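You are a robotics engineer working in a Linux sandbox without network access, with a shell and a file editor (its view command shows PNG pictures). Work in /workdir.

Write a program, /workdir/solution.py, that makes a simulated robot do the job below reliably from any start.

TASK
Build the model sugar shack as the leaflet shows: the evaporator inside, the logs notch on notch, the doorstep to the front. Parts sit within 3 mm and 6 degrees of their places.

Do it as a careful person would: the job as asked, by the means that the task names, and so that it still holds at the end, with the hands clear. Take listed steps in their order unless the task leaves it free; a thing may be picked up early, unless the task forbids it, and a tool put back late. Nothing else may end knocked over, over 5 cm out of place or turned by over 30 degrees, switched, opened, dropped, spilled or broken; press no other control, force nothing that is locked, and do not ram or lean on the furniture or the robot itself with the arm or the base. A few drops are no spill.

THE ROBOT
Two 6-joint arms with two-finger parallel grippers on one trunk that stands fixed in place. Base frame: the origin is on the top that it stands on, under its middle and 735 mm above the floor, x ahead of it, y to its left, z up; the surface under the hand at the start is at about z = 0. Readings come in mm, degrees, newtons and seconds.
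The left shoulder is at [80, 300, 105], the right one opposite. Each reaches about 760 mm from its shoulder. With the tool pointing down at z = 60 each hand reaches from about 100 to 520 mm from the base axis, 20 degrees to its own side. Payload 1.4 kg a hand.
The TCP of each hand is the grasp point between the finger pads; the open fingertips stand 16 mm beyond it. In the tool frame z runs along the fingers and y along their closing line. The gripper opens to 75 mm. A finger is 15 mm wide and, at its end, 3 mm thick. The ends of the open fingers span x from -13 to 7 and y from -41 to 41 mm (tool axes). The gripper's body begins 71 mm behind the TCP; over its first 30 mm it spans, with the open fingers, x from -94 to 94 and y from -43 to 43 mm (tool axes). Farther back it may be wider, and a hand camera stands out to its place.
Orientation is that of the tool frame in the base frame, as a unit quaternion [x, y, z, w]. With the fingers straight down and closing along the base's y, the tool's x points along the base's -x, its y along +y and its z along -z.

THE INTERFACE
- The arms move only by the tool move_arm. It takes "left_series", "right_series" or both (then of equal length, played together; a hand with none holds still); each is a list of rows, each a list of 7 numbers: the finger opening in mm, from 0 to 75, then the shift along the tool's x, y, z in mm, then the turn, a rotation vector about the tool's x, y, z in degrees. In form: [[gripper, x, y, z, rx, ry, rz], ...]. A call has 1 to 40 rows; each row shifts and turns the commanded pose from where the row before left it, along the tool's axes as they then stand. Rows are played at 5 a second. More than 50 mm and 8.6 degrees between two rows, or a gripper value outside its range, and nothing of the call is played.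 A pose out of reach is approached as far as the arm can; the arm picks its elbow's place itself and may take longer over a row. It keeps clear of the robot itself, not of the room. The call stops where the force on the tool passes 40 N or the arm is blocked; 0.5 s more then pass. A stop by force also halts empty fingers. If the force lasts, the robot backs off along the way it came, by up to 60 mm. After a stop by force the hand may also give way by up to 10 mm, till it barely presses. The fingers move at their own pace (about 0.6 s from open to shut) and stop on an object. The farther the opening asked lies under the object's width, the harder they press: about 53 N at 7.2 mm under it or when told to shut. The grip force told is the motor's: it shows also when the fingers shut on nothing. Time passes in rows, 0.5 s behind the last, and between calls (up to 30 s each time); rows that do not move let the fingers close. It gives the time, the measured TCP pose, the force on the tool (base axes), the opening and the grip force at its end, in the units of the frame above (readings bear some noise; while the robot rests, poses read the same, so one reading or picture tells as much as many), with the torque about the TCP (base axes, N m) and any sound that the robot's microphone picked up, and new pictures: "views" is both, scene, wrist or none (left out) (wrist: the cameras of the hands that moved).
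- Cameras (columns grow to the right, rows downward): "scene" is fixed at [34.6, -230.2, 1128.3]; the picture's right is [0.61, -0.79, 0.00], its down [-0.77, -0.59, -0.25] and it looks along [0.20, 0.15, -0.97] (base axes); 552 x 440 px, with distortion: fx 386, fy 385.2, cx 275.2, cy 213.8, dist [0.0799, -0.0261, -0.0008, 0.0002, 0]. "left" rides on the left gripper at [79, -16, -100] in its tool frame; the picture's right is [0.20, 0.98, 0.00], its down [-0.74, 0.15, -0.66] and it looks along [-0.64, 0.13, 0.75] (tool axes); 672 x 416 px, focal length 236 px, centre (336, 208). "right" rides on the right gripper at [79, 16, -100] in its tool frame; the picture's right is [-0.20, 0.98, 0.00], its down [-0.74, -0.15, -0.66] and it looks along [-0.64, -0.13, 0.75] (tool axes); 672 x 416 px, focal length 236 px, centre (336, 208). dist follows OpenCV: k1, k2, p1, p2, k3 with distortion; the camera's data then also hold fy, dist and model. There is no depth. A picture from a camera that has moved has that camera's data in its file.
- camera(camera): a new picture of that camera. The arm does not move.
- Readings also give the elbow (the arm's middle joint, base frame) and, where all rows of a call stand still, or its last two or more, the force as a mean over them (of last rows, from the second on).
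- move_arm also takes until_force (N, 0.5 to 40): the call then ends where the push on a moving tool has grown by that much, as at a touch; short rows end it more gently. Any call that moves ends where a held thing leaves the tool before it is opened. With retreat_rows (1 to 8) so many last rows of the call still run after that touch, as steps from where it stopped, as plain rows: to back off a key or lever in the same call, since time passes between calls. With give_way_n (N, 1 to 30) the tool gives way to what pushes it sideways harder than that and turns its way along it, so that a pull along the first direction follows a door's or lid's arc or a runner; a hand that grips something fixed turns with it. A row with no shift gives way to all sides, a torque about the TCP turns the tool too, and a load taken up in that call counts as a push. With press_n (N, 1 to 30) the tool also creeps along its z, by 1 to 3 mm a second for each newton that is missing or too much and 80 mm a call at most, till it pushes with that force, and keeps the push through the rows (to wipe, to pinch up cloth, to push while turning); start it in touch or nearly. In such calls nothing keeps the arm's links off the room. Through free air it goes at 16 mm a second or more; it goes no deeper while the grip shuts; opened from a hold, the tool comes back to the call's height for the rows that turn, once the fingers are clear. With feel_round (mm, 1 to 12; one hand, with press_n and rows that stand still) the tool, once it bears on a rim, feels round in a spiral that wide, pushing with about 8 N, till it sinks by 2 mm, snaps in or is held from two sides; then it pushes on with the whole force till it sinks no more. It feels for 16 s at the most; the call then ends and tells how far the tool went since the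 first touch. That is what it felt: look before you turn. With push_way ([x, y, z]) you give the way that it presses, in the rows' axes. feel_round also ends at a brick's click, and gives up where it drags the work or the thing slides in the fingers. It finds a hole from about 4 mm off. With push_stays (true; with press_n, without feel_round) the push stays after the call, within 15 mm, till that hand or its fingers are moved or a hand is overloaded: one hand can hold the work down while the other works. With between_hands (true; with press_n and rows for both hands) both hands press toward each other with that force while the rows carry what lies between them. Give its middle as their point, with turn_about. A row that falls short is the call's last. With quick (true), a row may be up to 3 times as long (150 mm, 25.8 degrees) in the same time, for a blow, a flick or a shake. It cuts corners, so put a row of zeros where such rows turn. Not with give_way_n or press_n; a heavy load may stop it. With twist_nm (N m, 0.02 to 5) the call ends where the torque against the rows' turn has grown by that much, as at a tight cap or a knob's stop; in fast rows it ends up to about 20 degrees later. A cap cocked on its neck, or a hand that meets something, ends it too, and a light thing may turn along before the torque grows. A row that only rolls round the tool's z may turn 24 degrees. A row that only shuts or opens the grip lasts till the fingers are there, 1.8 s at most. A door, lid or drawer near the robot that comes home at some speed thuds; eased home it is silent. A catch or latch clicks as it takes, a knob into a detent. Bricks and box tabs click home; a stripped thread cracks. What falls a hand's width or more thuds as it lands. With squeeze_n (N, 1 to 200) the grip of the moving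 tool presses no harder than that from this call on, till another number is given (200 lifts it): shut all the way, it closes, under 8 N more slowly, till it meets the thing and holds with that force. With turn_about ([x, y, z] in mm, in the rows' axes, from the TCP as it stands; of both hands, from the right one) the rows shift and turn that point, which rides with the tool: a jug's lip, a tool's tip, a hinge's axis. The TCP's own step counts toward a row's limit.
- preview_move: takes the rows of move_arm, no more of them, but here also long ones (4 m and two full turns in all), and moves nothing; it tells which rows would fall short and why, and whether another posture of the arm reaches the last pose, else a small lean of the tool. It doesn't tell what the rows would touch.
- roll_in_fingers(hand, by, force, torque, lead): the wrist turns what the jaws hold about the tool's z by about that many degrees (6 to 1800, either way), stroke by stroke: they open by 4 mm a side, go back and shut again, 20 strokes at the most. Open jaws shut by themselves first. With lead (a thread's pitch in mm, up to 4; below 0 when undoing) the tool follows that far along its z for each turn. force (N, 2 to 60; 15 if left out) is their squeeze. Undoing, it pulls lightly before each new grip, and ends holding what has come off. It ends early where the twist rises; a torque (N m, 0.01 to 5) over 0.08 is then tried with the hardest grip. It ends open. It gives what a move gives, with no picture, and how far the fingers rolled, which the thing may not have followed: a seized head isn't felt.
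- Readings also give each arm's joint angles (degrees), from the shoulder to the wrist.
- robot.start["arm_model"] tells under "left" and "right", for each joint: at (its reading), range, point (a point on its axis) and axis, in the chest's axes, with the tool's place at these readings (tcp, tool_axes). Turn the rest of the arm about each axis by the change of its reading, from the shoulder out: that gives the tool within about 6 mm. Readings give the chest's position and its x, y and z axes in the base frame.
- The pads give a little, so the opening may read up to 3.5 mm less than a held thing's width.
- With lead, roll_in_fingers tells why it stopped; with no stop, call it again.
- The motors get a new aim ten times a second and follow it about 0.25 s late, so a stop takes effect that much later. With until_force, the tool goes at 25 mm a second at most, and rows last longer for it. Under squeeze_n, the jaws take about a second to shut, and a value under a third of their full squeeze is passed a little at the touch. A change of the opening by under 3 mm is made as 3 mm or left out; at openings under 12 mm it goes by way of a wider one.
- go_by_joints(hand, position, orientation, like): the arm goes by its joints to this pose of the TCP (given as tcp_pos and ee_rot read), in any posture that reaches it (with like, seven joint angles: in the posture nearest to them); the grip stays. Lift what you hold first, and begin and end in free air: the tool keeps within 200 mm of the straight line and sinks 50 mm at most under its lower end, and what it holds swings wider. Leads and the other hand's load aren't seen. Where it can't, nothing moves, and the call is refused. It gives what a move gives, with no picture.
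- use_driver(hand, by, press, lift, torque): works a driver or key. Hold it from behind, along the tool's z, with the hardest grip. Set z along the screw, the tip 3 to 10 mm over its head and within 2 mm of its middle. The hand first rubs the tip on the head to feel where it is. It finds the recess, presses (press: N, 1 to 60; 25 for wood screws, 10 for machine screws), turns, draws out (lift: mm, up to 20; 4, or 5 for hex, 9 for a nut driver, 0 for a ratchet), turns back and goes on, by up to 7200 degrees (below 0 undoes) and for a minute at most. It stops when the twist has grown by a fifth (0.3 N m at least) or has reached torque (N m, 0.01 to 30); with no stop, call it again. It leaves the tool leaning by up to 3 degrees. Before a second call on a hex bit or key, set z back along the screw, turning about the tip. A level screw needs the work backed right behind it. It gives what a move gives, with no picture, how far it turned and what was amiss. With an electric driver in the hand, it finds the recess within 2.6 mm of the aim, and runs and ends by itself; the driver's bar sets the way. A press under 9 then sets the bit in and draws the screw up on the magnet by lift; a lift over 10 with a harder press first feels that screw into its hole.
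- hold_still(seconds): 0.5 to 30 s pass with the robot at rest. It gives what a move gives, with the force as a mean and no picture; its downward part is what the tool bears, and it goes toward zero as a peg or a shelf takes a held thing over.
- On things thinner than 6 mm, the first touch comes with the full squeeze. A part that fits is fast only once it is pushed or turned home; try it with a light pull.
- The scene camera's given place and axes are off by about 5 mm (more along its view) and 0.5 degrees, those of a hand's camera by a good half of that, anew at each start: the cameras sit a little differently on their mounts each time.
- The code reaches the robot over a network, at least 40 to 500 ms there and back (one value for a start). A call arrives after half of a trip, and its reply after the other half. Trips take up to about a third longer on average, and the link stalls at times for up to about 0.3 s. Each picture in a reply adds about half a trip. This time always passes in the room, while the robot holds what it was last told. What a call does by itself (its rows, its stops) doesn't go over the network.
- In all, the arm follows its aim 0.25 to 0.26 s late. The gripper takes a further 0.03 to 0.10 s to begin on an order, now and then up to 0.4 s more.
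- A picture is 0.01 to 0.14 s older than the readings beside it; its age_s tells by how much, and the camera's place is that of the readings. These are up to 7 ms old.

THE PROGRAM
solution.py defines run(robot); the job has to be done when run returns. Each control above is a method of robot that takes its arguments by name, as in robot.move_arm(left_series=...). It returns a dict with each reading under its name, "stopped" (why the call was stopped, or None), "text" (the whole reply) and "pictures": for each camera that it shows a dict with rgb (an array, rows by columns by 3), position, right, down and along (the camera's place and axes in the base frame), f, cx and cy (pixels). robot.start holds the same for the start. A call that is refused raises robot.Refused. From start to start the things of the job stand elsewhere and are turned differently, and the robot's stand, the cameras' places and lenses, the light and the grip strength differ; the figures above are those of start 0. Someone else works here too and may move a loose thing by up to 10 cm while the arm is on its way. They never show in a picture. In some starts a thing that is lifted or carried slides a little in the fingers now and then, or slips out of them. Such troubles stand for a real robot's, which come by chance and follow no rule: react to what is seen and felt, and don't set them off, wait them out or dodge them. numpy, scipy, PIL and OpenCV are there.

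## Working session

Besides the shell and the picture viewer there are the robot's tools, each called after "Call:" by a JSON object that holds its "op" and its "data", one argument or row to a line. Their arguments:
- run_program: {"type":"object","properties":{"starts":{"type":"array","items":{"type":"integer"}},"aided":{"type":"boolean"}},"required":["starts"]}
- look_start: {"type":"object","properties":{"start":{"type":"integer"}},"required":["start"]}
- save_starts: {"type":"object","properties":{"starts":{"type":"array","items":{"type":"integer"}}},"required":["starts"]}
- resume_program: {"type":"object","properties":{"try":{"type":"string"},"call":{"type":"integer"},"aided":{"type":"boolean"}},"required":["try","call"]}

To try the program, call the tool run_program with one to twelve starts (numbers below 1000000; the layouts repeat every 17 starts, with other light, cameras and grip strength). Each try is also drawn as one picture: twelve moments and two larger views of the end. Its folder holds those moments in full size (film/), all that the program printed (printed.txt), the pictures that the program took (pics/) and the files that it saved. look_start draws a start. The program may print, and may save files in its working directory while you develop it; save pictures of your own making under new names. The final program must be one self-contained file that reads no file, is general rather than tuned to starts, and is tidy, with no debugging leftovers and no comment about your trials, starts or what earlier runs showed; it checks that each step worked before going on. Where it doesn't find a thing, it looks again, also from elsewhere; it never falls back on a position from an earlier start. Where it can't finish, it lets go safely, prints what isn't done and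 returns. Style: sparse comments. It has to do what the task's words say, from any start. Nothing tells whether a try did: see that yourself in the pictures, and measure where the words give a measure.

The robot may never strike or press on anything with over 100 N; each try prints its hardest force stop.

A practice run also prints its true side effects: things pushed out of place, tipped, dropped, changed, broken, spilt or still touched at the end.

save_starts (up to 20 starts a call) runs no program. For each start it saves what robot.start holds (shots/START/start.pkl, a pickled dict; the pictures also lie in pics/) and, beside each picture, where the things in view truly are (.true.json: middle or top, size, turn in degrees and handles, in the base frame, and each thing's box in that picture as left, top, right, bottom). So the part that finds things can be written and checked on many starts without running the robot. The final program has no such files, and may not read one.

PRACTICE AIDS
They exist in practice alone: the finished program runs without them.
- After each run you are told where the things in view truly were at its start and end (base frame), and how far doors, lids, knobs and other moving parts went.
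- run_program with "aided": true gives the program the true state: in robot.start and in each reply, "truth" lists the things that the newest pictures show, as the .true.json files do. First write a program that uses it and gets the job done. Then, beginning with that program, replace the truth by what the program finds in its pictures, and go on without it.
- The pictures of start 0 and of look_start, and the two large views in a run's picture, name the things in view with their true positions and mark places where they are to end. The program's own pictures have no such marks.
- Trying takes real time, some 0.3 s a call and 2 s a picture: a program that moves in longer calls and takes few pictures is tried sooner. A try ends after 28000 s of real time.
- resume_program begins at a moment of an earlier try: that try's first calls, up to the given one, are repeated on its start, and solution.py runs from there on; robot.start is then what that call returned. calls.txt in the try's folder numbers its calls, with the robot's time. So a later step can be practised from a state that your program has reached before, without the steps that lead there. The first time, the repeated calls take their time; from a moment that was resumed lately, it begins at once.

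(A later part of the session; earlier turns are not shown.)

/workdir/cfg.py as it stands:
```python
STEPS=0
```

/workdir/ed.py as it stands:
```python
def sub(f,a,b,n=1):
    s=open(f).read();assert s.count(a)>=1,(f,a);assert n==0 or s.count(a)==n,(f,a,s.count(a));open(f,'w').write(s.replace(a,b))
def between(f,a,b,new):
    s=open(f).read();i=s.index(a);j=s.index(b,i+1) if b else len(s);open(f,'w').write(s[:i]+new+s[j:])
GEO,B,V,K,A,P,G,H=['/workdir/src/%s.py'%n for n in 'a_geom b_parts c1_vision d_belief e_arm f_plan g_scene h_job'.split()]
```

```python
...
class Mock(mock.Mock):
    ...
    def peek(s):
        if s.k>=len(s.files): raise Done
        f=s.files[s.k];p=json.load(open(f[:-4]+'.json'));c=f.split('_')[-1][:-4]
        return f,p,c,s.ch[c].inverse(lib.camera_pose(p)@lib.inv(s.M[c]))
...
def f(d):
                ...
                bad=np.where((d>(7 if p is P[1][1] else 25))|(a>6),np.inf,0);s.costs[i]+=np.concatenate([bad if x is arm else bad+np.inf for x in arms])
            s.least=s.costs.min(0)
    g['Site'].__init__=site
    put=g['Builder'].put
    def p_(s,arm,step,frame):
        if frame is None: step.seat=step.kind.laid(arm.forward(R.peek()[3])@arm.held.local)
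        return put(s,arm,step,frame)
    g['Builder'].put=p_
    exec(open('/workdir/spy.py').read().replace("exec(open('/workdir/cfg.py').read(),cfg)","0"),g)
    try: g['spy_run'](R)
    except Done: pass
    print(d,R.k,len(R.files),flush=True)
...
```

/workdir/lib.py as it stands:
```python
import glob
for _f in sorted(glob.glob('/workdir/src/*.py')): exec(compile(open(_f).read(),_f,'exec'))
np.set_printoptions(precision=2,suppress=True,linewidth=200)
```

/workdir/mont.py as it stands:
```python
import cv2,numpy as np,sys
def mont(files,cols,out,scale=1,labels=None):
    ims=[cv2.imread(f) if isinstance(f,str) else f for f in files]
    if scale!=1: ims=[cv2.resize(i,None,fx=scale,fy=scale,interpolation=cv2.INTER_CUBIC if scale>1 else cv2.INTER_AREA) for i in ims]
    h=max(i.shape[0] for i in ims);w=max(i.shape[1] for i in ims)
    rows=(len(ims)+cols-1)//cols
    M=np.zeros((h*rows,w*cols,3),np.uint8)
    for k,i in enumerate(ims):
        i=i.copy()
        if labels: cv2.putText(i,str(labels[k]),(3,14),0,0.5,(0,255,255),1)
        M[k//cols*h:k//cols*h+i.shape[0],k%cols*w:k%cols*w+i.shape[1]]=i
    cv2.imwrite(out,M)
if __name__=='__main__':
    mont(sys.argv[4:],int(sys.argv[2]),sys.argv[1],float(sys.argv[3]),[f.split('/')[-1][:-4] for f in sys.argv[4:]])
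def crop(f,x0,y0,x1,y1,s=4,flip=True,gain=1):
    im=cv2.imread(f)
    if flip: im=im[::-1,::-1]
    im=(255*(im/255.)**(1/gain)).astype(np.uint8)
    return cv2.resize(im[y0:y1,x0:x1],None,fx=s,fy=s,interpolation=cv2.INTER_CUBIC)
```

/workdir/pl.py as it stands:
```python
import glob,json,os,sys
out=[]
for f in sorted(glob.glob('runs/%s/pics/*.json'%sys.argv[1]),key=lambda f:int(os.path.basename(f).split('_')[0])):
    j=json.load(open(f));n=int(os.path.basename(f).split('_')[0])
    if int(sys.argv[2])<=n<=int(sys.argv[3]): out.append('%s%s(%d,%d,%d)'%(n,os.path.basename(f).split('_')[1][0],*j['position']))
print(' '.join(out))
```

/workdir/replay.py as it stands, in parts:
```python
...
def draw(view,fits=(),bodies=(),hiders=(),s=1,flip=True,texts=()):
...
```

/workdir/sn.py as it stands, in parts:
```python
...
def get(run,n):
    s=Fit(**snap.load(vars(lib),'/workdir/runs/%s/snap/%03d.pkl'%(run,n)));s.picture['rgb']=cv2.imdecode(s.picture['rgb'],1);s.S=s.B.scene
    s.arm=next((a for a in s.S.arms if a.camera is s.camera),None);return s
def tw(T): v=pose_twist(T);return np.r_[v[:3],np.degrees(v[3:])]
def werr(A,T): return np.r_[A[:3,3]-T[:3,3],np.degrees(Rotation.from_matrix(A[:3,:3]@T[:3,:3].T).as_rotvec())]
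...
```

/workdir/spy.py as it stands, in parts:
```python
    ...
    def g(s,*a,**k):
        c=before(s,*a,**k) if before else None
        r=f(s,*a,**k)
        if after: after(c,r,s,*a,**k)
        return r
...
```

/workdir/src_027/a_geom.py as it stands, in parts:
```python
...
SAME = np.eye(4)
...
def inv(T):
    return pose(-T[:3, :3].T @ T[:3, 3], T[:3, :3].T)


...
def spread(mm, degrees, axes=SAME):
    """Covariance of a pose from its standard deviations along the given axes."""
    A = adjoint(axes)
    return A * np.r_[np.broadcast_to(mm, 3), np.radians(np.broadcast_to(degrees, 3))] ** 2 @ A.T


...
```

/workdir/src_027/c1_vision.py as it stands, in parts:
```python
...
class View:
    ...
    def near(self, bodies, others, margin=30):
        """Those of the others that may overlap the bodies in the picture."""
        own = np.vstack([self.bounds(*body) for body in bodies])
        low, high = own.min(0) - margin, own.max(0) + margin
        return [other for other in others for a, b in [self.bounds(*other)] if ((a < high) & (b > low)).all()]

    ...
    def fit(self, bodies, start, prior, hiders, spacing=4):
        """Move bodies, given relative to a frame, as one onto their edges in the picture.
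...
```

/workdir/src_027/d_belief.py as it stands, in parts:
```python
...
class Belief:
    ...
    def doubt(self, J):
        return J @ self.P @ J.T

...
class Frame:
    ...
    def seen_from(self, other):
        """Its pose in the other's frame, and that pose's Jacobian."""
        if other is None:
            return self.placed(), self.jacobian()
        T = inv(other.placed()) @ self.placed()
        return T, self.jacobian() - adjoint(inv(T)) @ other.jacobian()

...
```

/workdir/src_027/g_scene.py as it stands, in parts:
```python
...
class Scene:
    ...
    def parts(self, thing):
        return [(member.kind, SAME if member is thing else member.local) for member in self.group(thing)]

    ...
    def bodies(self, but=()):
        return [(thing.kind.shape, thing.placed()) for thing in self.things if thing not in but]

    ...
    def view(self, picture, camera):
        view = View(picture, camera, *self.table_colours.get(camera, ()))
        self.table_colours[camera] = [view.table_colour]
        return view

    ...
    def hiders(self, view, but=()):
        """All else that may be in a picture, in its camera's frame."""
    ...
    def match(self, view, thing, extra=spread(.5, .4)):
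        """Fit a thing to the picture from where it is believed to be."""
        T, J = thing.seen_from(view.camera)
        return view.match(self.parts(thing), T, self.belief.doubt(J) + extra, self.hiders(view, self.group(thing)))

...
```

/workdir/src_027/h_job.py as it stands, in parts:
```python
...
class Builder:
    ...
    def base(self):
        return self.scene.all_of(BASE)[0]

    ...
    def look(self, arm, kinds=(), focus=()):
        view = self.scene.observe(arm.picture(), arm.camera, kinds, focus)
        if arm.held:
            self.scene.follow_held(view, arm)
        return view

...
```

```bash
cd /workdir && python3 - <<'EOF'
from ed import sub
sub('ghost.py',"    exec(open('/workdir/spy.py')","""    look=g['Builder'].look
    def l_(s,arm,kinds=(),focus=()):
        v=look(s,arm,kinds,focus)
        if not arm.held and len(focus)==1 and focus[0].parent is None and R.peek()[1]['position'][2]>275: focus[0].seen_in=None
        return v
    g['Builder'].look=l_
    exec(open('/workdir/spy.py')""")
EOF
time FAR=100 timeout 570 python3 ghost.py runs/027_start109 | uniq;  grep -E 'SEATS|STEP' runs/027_start109/trace.txt | cut -c1-150
```

```text
the evaporator is not where it was
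the barrel is not where it was
the base is not where it was
diverged at /workdir/runs/027_start109/pics/1100_left.png (np.float64(593.2374257820217), np.float64(92.40365872007654))
/workdir/runs/027_start109 158 163
STEP 0 door t13 call 17
  SEATS 0:-0.6,-0.3,-0.0
STEP 1 evaporator t57 call 62
STEP 1 evaporator t64 call 68
  SEATS 0:-0.6,0.4,-0.4 1:0.7,-0.1,0.1
STEP 2 short log t118 call 116
  SEATS 0:-1.0,0.5,-0.7 1:0.5,-0.4,-0.4 2:-0.6,0.7,-0.3
STEP 3 short log t162 call 163
  SEATS 0:-1.1,0.2,-0.9 1:0.4,-0.6,-0.7 2:-0.0,0.8,-0.4 3:-0.2,-0.8,-0.3
STEP 4 long log t202 call 204
  SEATS 1:0.5,-0.7,-0.8 2:0.3,0.7,-0.4 3:0.1,-0.6,-0.2 4:0.3,-0.2,-0.1
STEP 5 long log t241 call 246
  SEATS 2:0.5,0.6,-0.3 3:0.1,-0.8,-0.3 4:0.6,0.1,-0.2 5:0.6,-0.5,0.3
STEP 6 short log t280 call 288
  SEATS 3:0.2,-0.7,-0.2 4:0.3,0.0,-0.3 5:0.7,-0.2,-0.2 6:0.1,-0.8,-0.3
STEP 7 short log t328 call 340
  SEATS 4:0.4,0.3,-0.4 5:0.5,-0.2,-0.3 6:0.6,-0.6,-0.4 7:-0.5,-0.7,-0.3
STEP 8 long log t363 call 377
  SEATS 5:0.6,-0.4,-0.1 6:0.8,-0.7,-0.3 7:0.0,-0.7,-0.2 8:0.3,-0.8,0.1
STEP 9 long log t399 call 415
  SEATS 6:1.0,-0.4,-0.3 7:0.1,-0.9,-0.1 8:0.5,-0.4,-0.2 9:-0.8,0.0,-0.2
STEP 10 short log t439 call 457
  SEATS 7:0.0,-0.9,-0.1 8:0.3,-0.4,-0.2 9:-0.6,-0.1,-0.4 10:-0.5,-1.1,-0.2
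STEP 11 short log t475 call 493
  SEATS 8:-0.0,-0.4,-0.5 9:-0.2,-0.1,-0.5 10:-0.0,-0.8,-0.5 11:-0.6,0.5,-0.4
STEP 12 long log t513 call 533
  SEATS 9:-0.2,0.0,-0.5 10:0.2,-0.7,-0.4 11:-0.6,-0.0,-0.3 12:-0.3,-0.8,-0.2
STEP 13 long log t550 call 573
  SEATS 10:-0.1,-0.7,-0.4 11:-0.5,-0.4,-0.1 12:-0.1,-0.5,-0.4 13:-1.1,-0.3,-0.2
STEP 14 gable t583 call 610
  SEATS 11:-0.5,-0.5,-0.2 12:-0.3,-0.7,-0.5 13:-0.9,-0.6,-0.4 14:-0.8,-0.6,-0.2
STEP 15 gable t632 call 657
STEP 15 gable t665 call 688
  SEATS 12:-0.3,-0.3,-0.6 13:-0.7,-0.5,-0.6 14:-0.5,-0.8,-0.1 15:-0.2,0.3,-0.2
STEP 16 roof t711 call 731
STEP 16 roof t751 call 764
  SEATS 13:-0.7,-0.5,-0.6 14:-0.5,-0.7,-0.1 15:-0.0,0.6,-0.1 16:0.2,0.1,-0.1
STEP 17 cupola t798 call 807
  SEATS 14:-0.5,-0.7,-0.1 15:-0.0,0.6,-0.1 16:0.4,-0.1,-0.4 17:0.1,-0.3,0.3
STEP 18 barrel t839 call 854
STEP 18 barrel t853 call 861
  SEATS 15:-0.0,0.6,-0.1 16:0.5,0.0,-0.4 17:-0.1,-0.1,0.4 18:0.0,0.0,0.0
STEP 19 chimney t897 call 906
STEP 19 chimney t927 call 929
STEP 19 chimney t965 call 956
real	2m43.243s
user	2m40.681s
sys	0m0.631s
```

```bash
cd /workdir && awk '/STEP 16 /{c++} c==2' runs/027_start109/trace.txt | grep -v -E 'nudge' | cut -c1-200 | sed -n '12,70p'; python3 pl.py 027_start109 883 960; for n in 887 904 912; do cat runs/027_start109/pics/${n}_left.json | cut -c1-150; echo; done
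```

```text
       held fit m0.94 n228 px0.00 tool-axes shift [-1.8  -0.21 -1.43 -0.01 -0.04  0.  ] belief shift [-1.53 -0.17 -1.07 -0.01 -0.03  0.  ]
       held fit m0.94 n228 px0.00 tool-axes shift [-1.8  -0.23 -1.43 -0.03 -0.04  0.01] belief shift [-1.53 -0.17 -1.07 -0.01 -0.03  0.  ]
  look #129 left call 781 shift [-0.34  1.86 -3.63  0.33  0.    0.2 ] chi0.96 roo0.95 + [] - [] ? []
       base shift rel tool [ 0.94 -2.71  2.61 -0.33 -0.01 -0.19]
 PUT call 781
  travel left t779 4 to [289.  29. 163.] q [53.  9. 85. 63. 98. 17.] err [-0.04 -0.09  0.38]
  PIC 883_left.png off 2 mm 0 deg 
       held fit m0.97 n228 px0.20 tool-axes shift [-0.19  0.   -0.42 -0.   -0.05  0.02] belief shift [0. 0. 0. 0. 0. 0.]
  look #130 left call 784 shift [-1.82  0.75 -1.19  0.06 -0.05  0.19] lea0.87 cup0.92 bar0.99 chi0.94 + [] - [] ? []
       base shift rel tool [ 1.68 -0.98  1.19 -0.06  0.05 -0.19]
  PIC 887_left.png off 4 mm 1 deg 
       held fit m0.94 n228 px0.09 tool-axes shift [-0.22 -0.04 -0.34 -0.01  0.02  0.04] belief shift [0. 0. 0. 0. 0. 0.]
       held fit m0.95 n228 px0.13 tool-axes shift [-0.23 -0.03 -0.44 -0.01 -0.01  0.03] belief shift [0. 0. 0. 0. 0. 0.]
       held fit m0.95 n228 px0.13 tool-axes shift [-0.23 -0.04 -0.44 -0.02 -0.01  0.04] belief shift [0. 0. 0. 0. 0. 0.]
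  look #131 left call 787 shift [-1.61  0.69 -2.62  0.25  0.46 -0.02] lea0.99 cup0.90 bar1.00 chi0.96 + [] - [] ? []
       base shift rel tool [ 2.84 -1.34  2.79 -0.25 -0.46  0.02]
  felt -0.3 err [-0.55 -0.88 -0.36 -0.05  0.01 -0.17]
  PIC 904_left.png off 2 mm 0 deg 
       held fit m0.94 n227 px0.09 tool-axes shift [-0.2  -0.11 -0.33  0.01  0.02  0.06] belief shift [0. 0. 0. 0. 0. 0.]
       held fit m0.94 n228 px0.13 tool-axes shift [-0.23 -0.09 -0.42  0.02 -0.03  0.04] belief shift [0. 0. 0. 0. 0. 0.]
       held fit m0.94 n228 px0.13 tool-axes shift [-0.23 -0.11 -0.43  0.01 -0.02  0.05] belief shift [0. 0. 0. 0. 0. 0.]
  look #132 left call 799 shift [ 0.59  1.28  0.29 -0.   -0.02  0.13] lea0.81 cup0.86 bar1.00 chi0.96 + [] - [] ? []
       base shift rel tool [-0.66 -1.3  -0.29  0.    0.02 -0.13]
  LOWER True err [0.04 0.4  0.03] [-0.08 -0.05 -0.01 -0.04]
  grip 40 -> 40.0 0
  PIC 912_left.png off 1 mm 0 deg 
  look #133 left call 807 shift [ 0.22 -0.64  1.78 -0.24 -0.23 -0.16] lea0.88 cup0.86 bar1.00 chi0.96 + [] - [] ? []
       base shift rel tool [-0.89  1.41 -1.87  0.24  0.23  0.16]
  CHECK True m0.94 s0.482 n213 share 1.0 [ 0.21  0.06 -0.11  0.01 -0.22 -0.42]
  CHECK True m0.94 s0.482 n213 share 1.0 [ 0.22  0.06 -0.12  0.   -0.23 -0.42]
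  CHECK True m0.94 s0.482 n213 share 1.0 [ 0.22  0.06 -0.12  0.01 -0.23 -0.42]
  SEATS 13:-0.7,-0.5,-0.6 14:-0.5,-0.7,-0.1 15:-0.0,0.6,-0.1 16:0.2,0.1,-0.1
STEP 17 cupola t798 call 807
 PLAN cupola left cost 0.4 at [497.  63.  -0.] grasp [ 1.  0. 23.] w 36 36.0 tilt 20 spot None cpu 0.0
  travel left t801 4 to [497.  64.  57.] q [ 30.  43.  60.  55.  85. -22.] err [ 0.57  0.23 -1.58]
  grip 56.0 -> 56.0 0
  PIC 916_left.png off 1 mm 0 deg 
  look #134 left call 811 shift [ 0.   -1.42 -0.7   0.12 -0.14 -0.16] cup0.98 + [] - [] ? []
       base shift rel tool [-0.02  0.77  1.28 -0.13  0.14  0.16]
  grip 26 -> 35 0
  PIC 927_left.png off 1 mm 0 deg 
       held fit m0.94 n163 px0.00 tool-axes shift [-0.44 -0.1  -0.42 -0.19  0.08  0.28] belief shift [-0.38 -0.06 -0.36 -0.13  0.08  0.2 ]
       held fit m0.94 n165 px0.00 tool-axes shift [-0.47 -0.09 -0.48 -0.16  0.01  0.23] belief shift [-0.38 -0.06 -0.36 -0.13  0.08  0.2 ]
       held fit m0.95 n162 px0.00 tool-axes shift [-0.45 -0.11 -0.51 -0.21  0.01  0.3 ] belief shift [-0.38 -0.06 -0.36 -0.13  0.08  0.2 ]
  look #135 left call 827 shift [-0.8   0.37 -0.12 -0.03  0.04  0.37] cup0.94 + [] - [] ? []
       base shift rel tool [ 0.53  0.89 -0.05  0.03 -0.04 -0.36]
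 PUT call 827
  travel left t819 5 to [305.  19. 179.] q [52. 13. 75. 68. 98. 16.] err [ 0.45 -0.14  1.11]
  PIC 930_left.png off 3 mm 1 deg 
       held fit m0.97 n165 px3.08 tool-axes shift [ 0.88 -0.35  0.98  0.38 -0.58 -0.38] belief shift [ 0.58 -0.17  1.51  0.3  -0.68 -0.25]
  look #136 left call 830 shift [-1.77  1.18 -1.55  0.2   0.53  0.04] lea0.96 bar0.98 chi0.97 cup0.97 + [] - [] ? []
       base shift rel tool [ 3.43 -1.82  1.55 -0.2  -0.53 -0.05]
  PIC 933_left.png off 3 mm 1 deg 
       held fit m0.94 n170 px0.18 tool-axes shift [ 0.04 -0.15 -0.08  0.34 -0.02 -0.16] belief shift [0. 0. 0. 0. 0. 0.]
       held fit m0.94 n169 px0.18 tool-axes shift [ 0.03 -0.13 -0.07  0.26 -0.04 -0.12] belief shift [0. 0. 0. 0. 0. 0.]
       held fit m0.93 n170 px0.19 tool-axes shift [ 0.07 -0.21 -0.14  0.46 -0.02 -0.19] belief shift [0. 0. 0. 0. 0. 0.]
  look #137 left call 833 shift [-0.08 -0.73 -2.93  0.36  0.43  0.13] lea0.99 bar0.98 chi0.97 + [] - [] ? []
       base shift rel tool [ 1.37 -0.35  2.9  -0.36 -0.43 -0.13]
  felt 1.7 err [-0.08 -0.43  1.41 -0.26 -0.23 -0.08]
883l(185,65,230) 887l(186,65,222) 904l(187,64,209) 912l(186,65,239) 916l(414,125,123) 927l(413,126,111) 930l(200,55,246) 933l(202,53,240) 947l(202,54,227) 956l(202,54,263)
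{"position": [186.2, 65.1, 222.2], "right": [0.3934, 0.9166, -0.0712], "down": [0.4206, -0.1106, 0.9005], "along": [0.8175, -0.3842, -0.429], "f": 236

{"position": [187.3, 64.8, 209.2], "right": [0.3936, 0.9165, -0.0714], "down": [0.4169, -0.1087, 0.9024], "along": [0.8194, -0.3849, -0.4249], "f": 23

{"position": [186.7, 65.1, 239.0], "right": [0.396, 0.9154, -0.0723], "down": [0.4156, -0.1085, 0.9031], "along": [0.8188, -0.3877, -0.4235], "f": 236
```

```bash
cd /workdir && python3 - <<'EOF'
import cv2,numpy as np,glob
from mont import mont
ims=[]
for n in (883,887,904,912,930,956):
    im=cv2.imread(glob.glob('runs/027_start109/pics/%03d_*.png'%n)[0])[::-1,::-1]
    im=(255*(im/255.)**(1/1.7)).astype(np.uint8)
    ims.append(cv2.resize(im[300:416,180:480],None,fx=2.7,fy=2.7,interpolation=cv2.INTER_CUBIC))
mont(ims,2,'/tmp/a.png',1,(883,887,904,912,930,956))
EOF
cat > t75.py <<'EOF'
from sn import *
import sys
run=sys.argv[1];ims=[]
for n in map(int,sys.argv[2:]):
    s=get(run,n);S=s.S;base=s.B.base;view=S.view(s.picture,s.camera);T,J=base.seen_from(s.camera)
    print('#',n,'prior sd',np.sqrt(np.diag(S.belief.doubt(J)))[:3],'tool',np.sqrt(np.diag(S.belief.doubt(base.seen_from(s.arm.tool)[1])))[:3])
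    whole=S.match(view,base)
    if whole is None: print('none');continue
    print(' whole m%.2f n%d'%(whole.match,whole.count),tw(inv(T)@whole.frame))
    group=S.group(base);bodies=[(k.shape,whole.frame@U) for k,U in S.parts(base)];hiders=S.hiders(view,group)
    for i,t in enumerate(group):
        prior=S.belief.doubt(t.seen_from(base)[1])+spread(.5,.3);others=view.near([bodies[i]],bodies[:i]+bodies[i+1:]+hiders)
        f=view.fit([(t.kind.shape,SAME)],bodies[i][1],prior,others,3)
        if f and f.count>15: print('   ',i-1,t.kind.name,'m%.2f n%d'%(f.match,f.count),werr(inv(whole.frame)@f.frame,inv(whole.frame)@bodies[i][1]))
    whole.thing=1;ims.append(draw(view,[whole],s=2)[500:,300:1050])
mont(ims,2,'/tmp/b.png')
EOF
python3 t75.py 027_start109 130 131 132 133
```

```text
# 130 prior sd [0.92 0.88 0.7 ] tool [0.93 0.89 0.75]
 whole m0.92 n239 [ 0.1   1.48  0.3  -0.12  0.2   0.17]
    -1 base m0.97 n26 [ 0.01  0.09 -0.05 -0.02 -0.01 -0.02]
    0 long log m0.76 n48 [-0.13 -0.17 -0.15 -0.   -0.09  0.06]
    1 short log m0.87 n30 [ 0.02 -0.03 -0.02 -0.01  0.01 -0.01]
    3 long log m0.66 n19 [ 0.2   0.04  0.08 -0.01  0.05 -0.02]
    4 short log m0.98 n43 [ 0.04 -0.12 -0.04 -0.    0.01 -0.01]
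    8 gable m0.98 n150 [-0.02  0.19  0.19  0.17 -0.13  0.04]
    10 long log m0.80 n29 [-0.1  -0.11 -0.1  -0.01 -0.06  0.05]
# 131 prior sd [0.68 0.65 1.25] tool [0.71 0.67 1.28]
 whole m0.93 n226 [-0.03  0.08 -0.06  0.11  0.04 -0.01]
    -1 base m1.00 n29 [-0.06  0.13 -0.08 -0.06 -0.05 -0.01]
    0 long log m0.94 n49 [-0.05 -0.02 -0.07 -0.01 -0.02 -0.04]
    1 short log m0.94 n35 [ 0.06 -0.02 -0.04 -0.01 -0.   -0.02]
    3 long log m0.85 n39 [-0.04  0.01 -0.04  0.01 -0.01 -0.  ]
    4 short log m0.98 n53 [ 0.05  0.05 -0.09  0.01 -0.01 -0.05]
    5 short log m0.91 n22 [-0.03 -0.02 -0.01  0.    0.01 -0.01]
    8 gable m0.96 n72 [-0.01  0.04  0.12  0.03 -0.01 -0.03]
    9 long log m0.81 n20 [ 0.05 -0.22 -0.06  0.   -0.03  0.11]
    10 long log m0.78 n31 [-0.12  0.   -0.07 -0.   -0.04 -0.01]
# 132 prior sd [0.68 0.65 1.22] tool [0.7  0.66 1.24]
 whole m0.92 n240 [-0.46  0.66  0.03 -0.01  0.15  0.04]
    -1 base m0.93 n39 [-0.15  0.14 -0.1  -0.04 -0.07 -0.  ]
    0 long log m0.97 n56 [-0.02  0.01  0.   -0.01  0.04 -0.02]
    1 short log m0.87 n37 [ 0.01 -0.04 -0.01 -0.01  0.    0.01]
    3 long log m0.92 n47 [ 0.   -0.03 -0.01  0.    0.01  0.04]
    4 short log m0.96 n54 [ 0.1   0.03 -0.1  -0.    0.   -0.01]
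    5 short log m0.93 n29 [-0.04  0.03 -0.01  0.01  0.01 -0.02]
    8 gable m0.93 n53 [ 0.01  0.08  0.09 -0.02 -0.02  0.03]
    9 long log m0.82 n27 [ 0.15 -0.11 -0.01  0.    0.    0.04]
    10 long log m0.80 n33 [-0.05 -0.01 -0.06  0.   -0.03  0.  ]
# 133 prior sd [0.64 0.61 0.5 ] tool [0.67 0.63 0.56]
 whole m0.92 n300 [ 0.3  -0.48 -0.69 -0.03 -0.12 -0.43]
    0 long log m0.96 n45 [-0.12 -0.26 -0.13  0.   -0.03  0.11]
    1 short log m0.83 n17 [ 0.04 -0.13 -0.04 -0.02 -0.01  0.  ]
    4 short log m0.89 n35 [-0.06 -0.24 -0.04 -0.01 -0.01  0.02]
    7 roof m0.96 n429 [ 0.08 -0.01 -0.07  0.07 -0.02 -0.09]
    9 gable m0.95 n40 [ 0.04  0.04  0.01 -0.06 -0.02  0.22]
```

View /tmp/a.png

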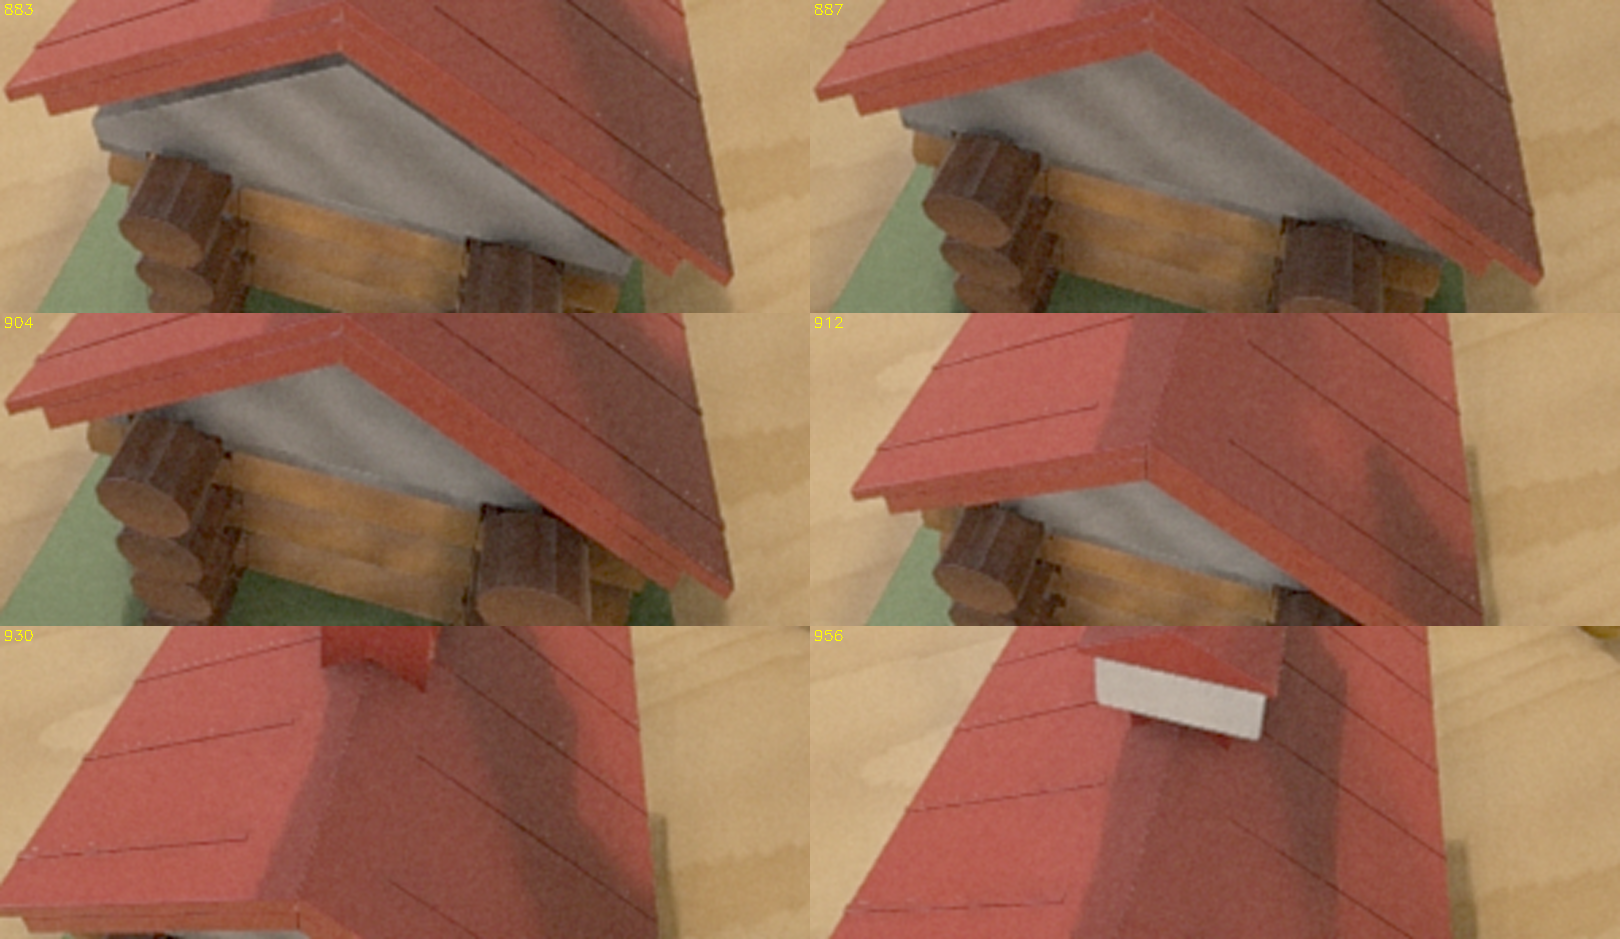

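View /tmp/b.png

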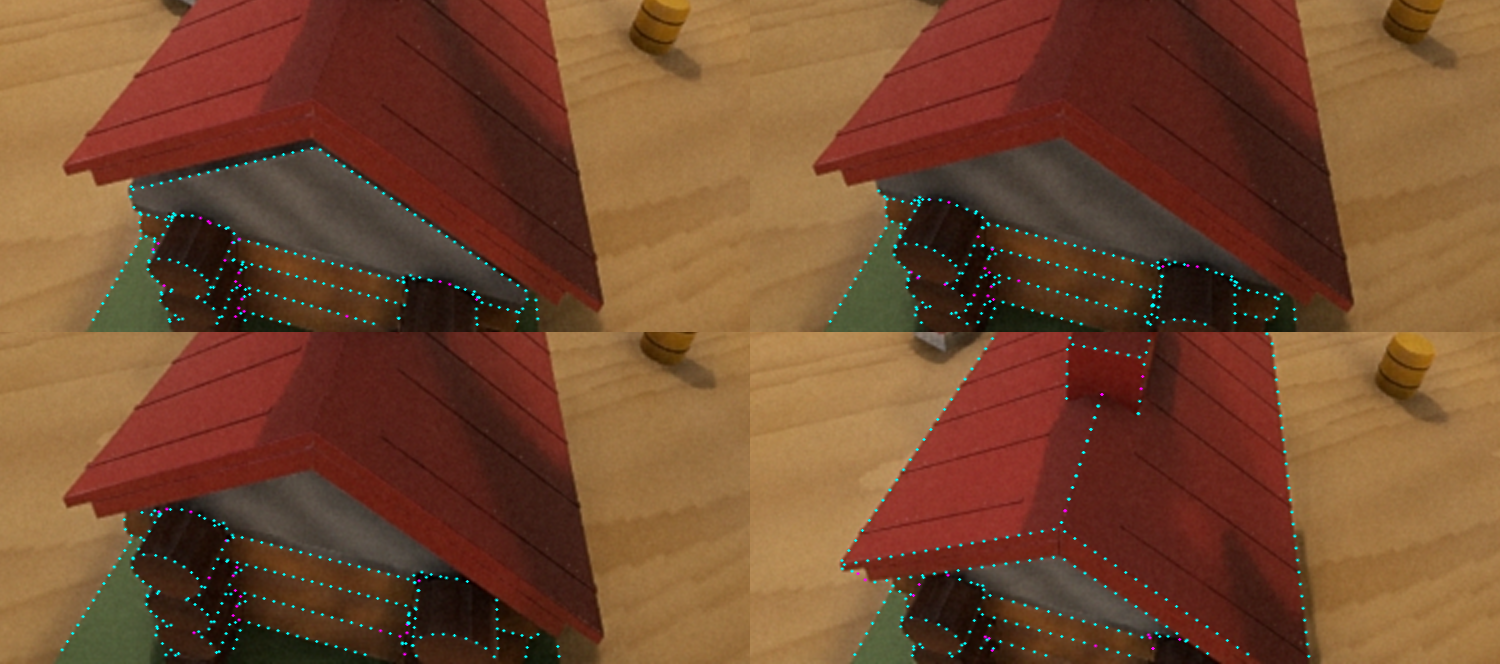

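```bash
cd /workdir; wc -l src/*.py; cat cfg.py; python3 t75.py 027_start109 136 137 138 139 2>&1 | tail -60
```

```text
   207 src/a_geom.py
   197 src/b_parts.py
    30 src/c0_colour.py
   362 src/c1_vision.py
    78 src/d_belief.py
   327 src/e_arm.py
   192 src/f_plan.py
   367 src/g_scene.py
   404 src/h_job.py
  2164 total
STEPS=0
# 136 prior sd [0.96 0.93 0.7 ] tool [0.97 0.94 0.75]
 whole m0.95 n140 [-0.02  0.51 -0.31  0.14  0.12  0.08]
    7 roof m0.95 n279 [ 0.02 -0.   -0.02  0.05  0.01  0.01]
# 137 prior sd [0.76 0.7  1.28] tool [0.78 0.72 1.31]
 whole m0.93 n146 [ 0.02  0.4   0.11 -0.11  0.02 -0.03]
    7 roof m0.97 n293 [ 0.05 -0.   -0.01  0.05 -0.03  0.01]
# 138 prior sd [0.78 0.73 1.2 ] tool [0.8  0.74 1.23]
 whole m0.96 n177 [ 0.    0.73 -0.4  -0.1   0.03  0.17]
    7 roof m0.95 n331 [-0.02  0.03  0.    0.02  0.02  0.02]
# 139 prior sd [0.79 0.73 0.55] tool [0.81 0.75 0.61]
 whole m0.99 n189 [-0.06 -0.81 -0.39  0.01  0.22 -0.07]
    3 cupola m0.95 n194 [-0.54 -0.14  0.61 -0.04  0.23 -0.02]
    8 roof m0.98 n188 [ 0.33  0.02 -0.32  0.02  0.02 -0.07]
```

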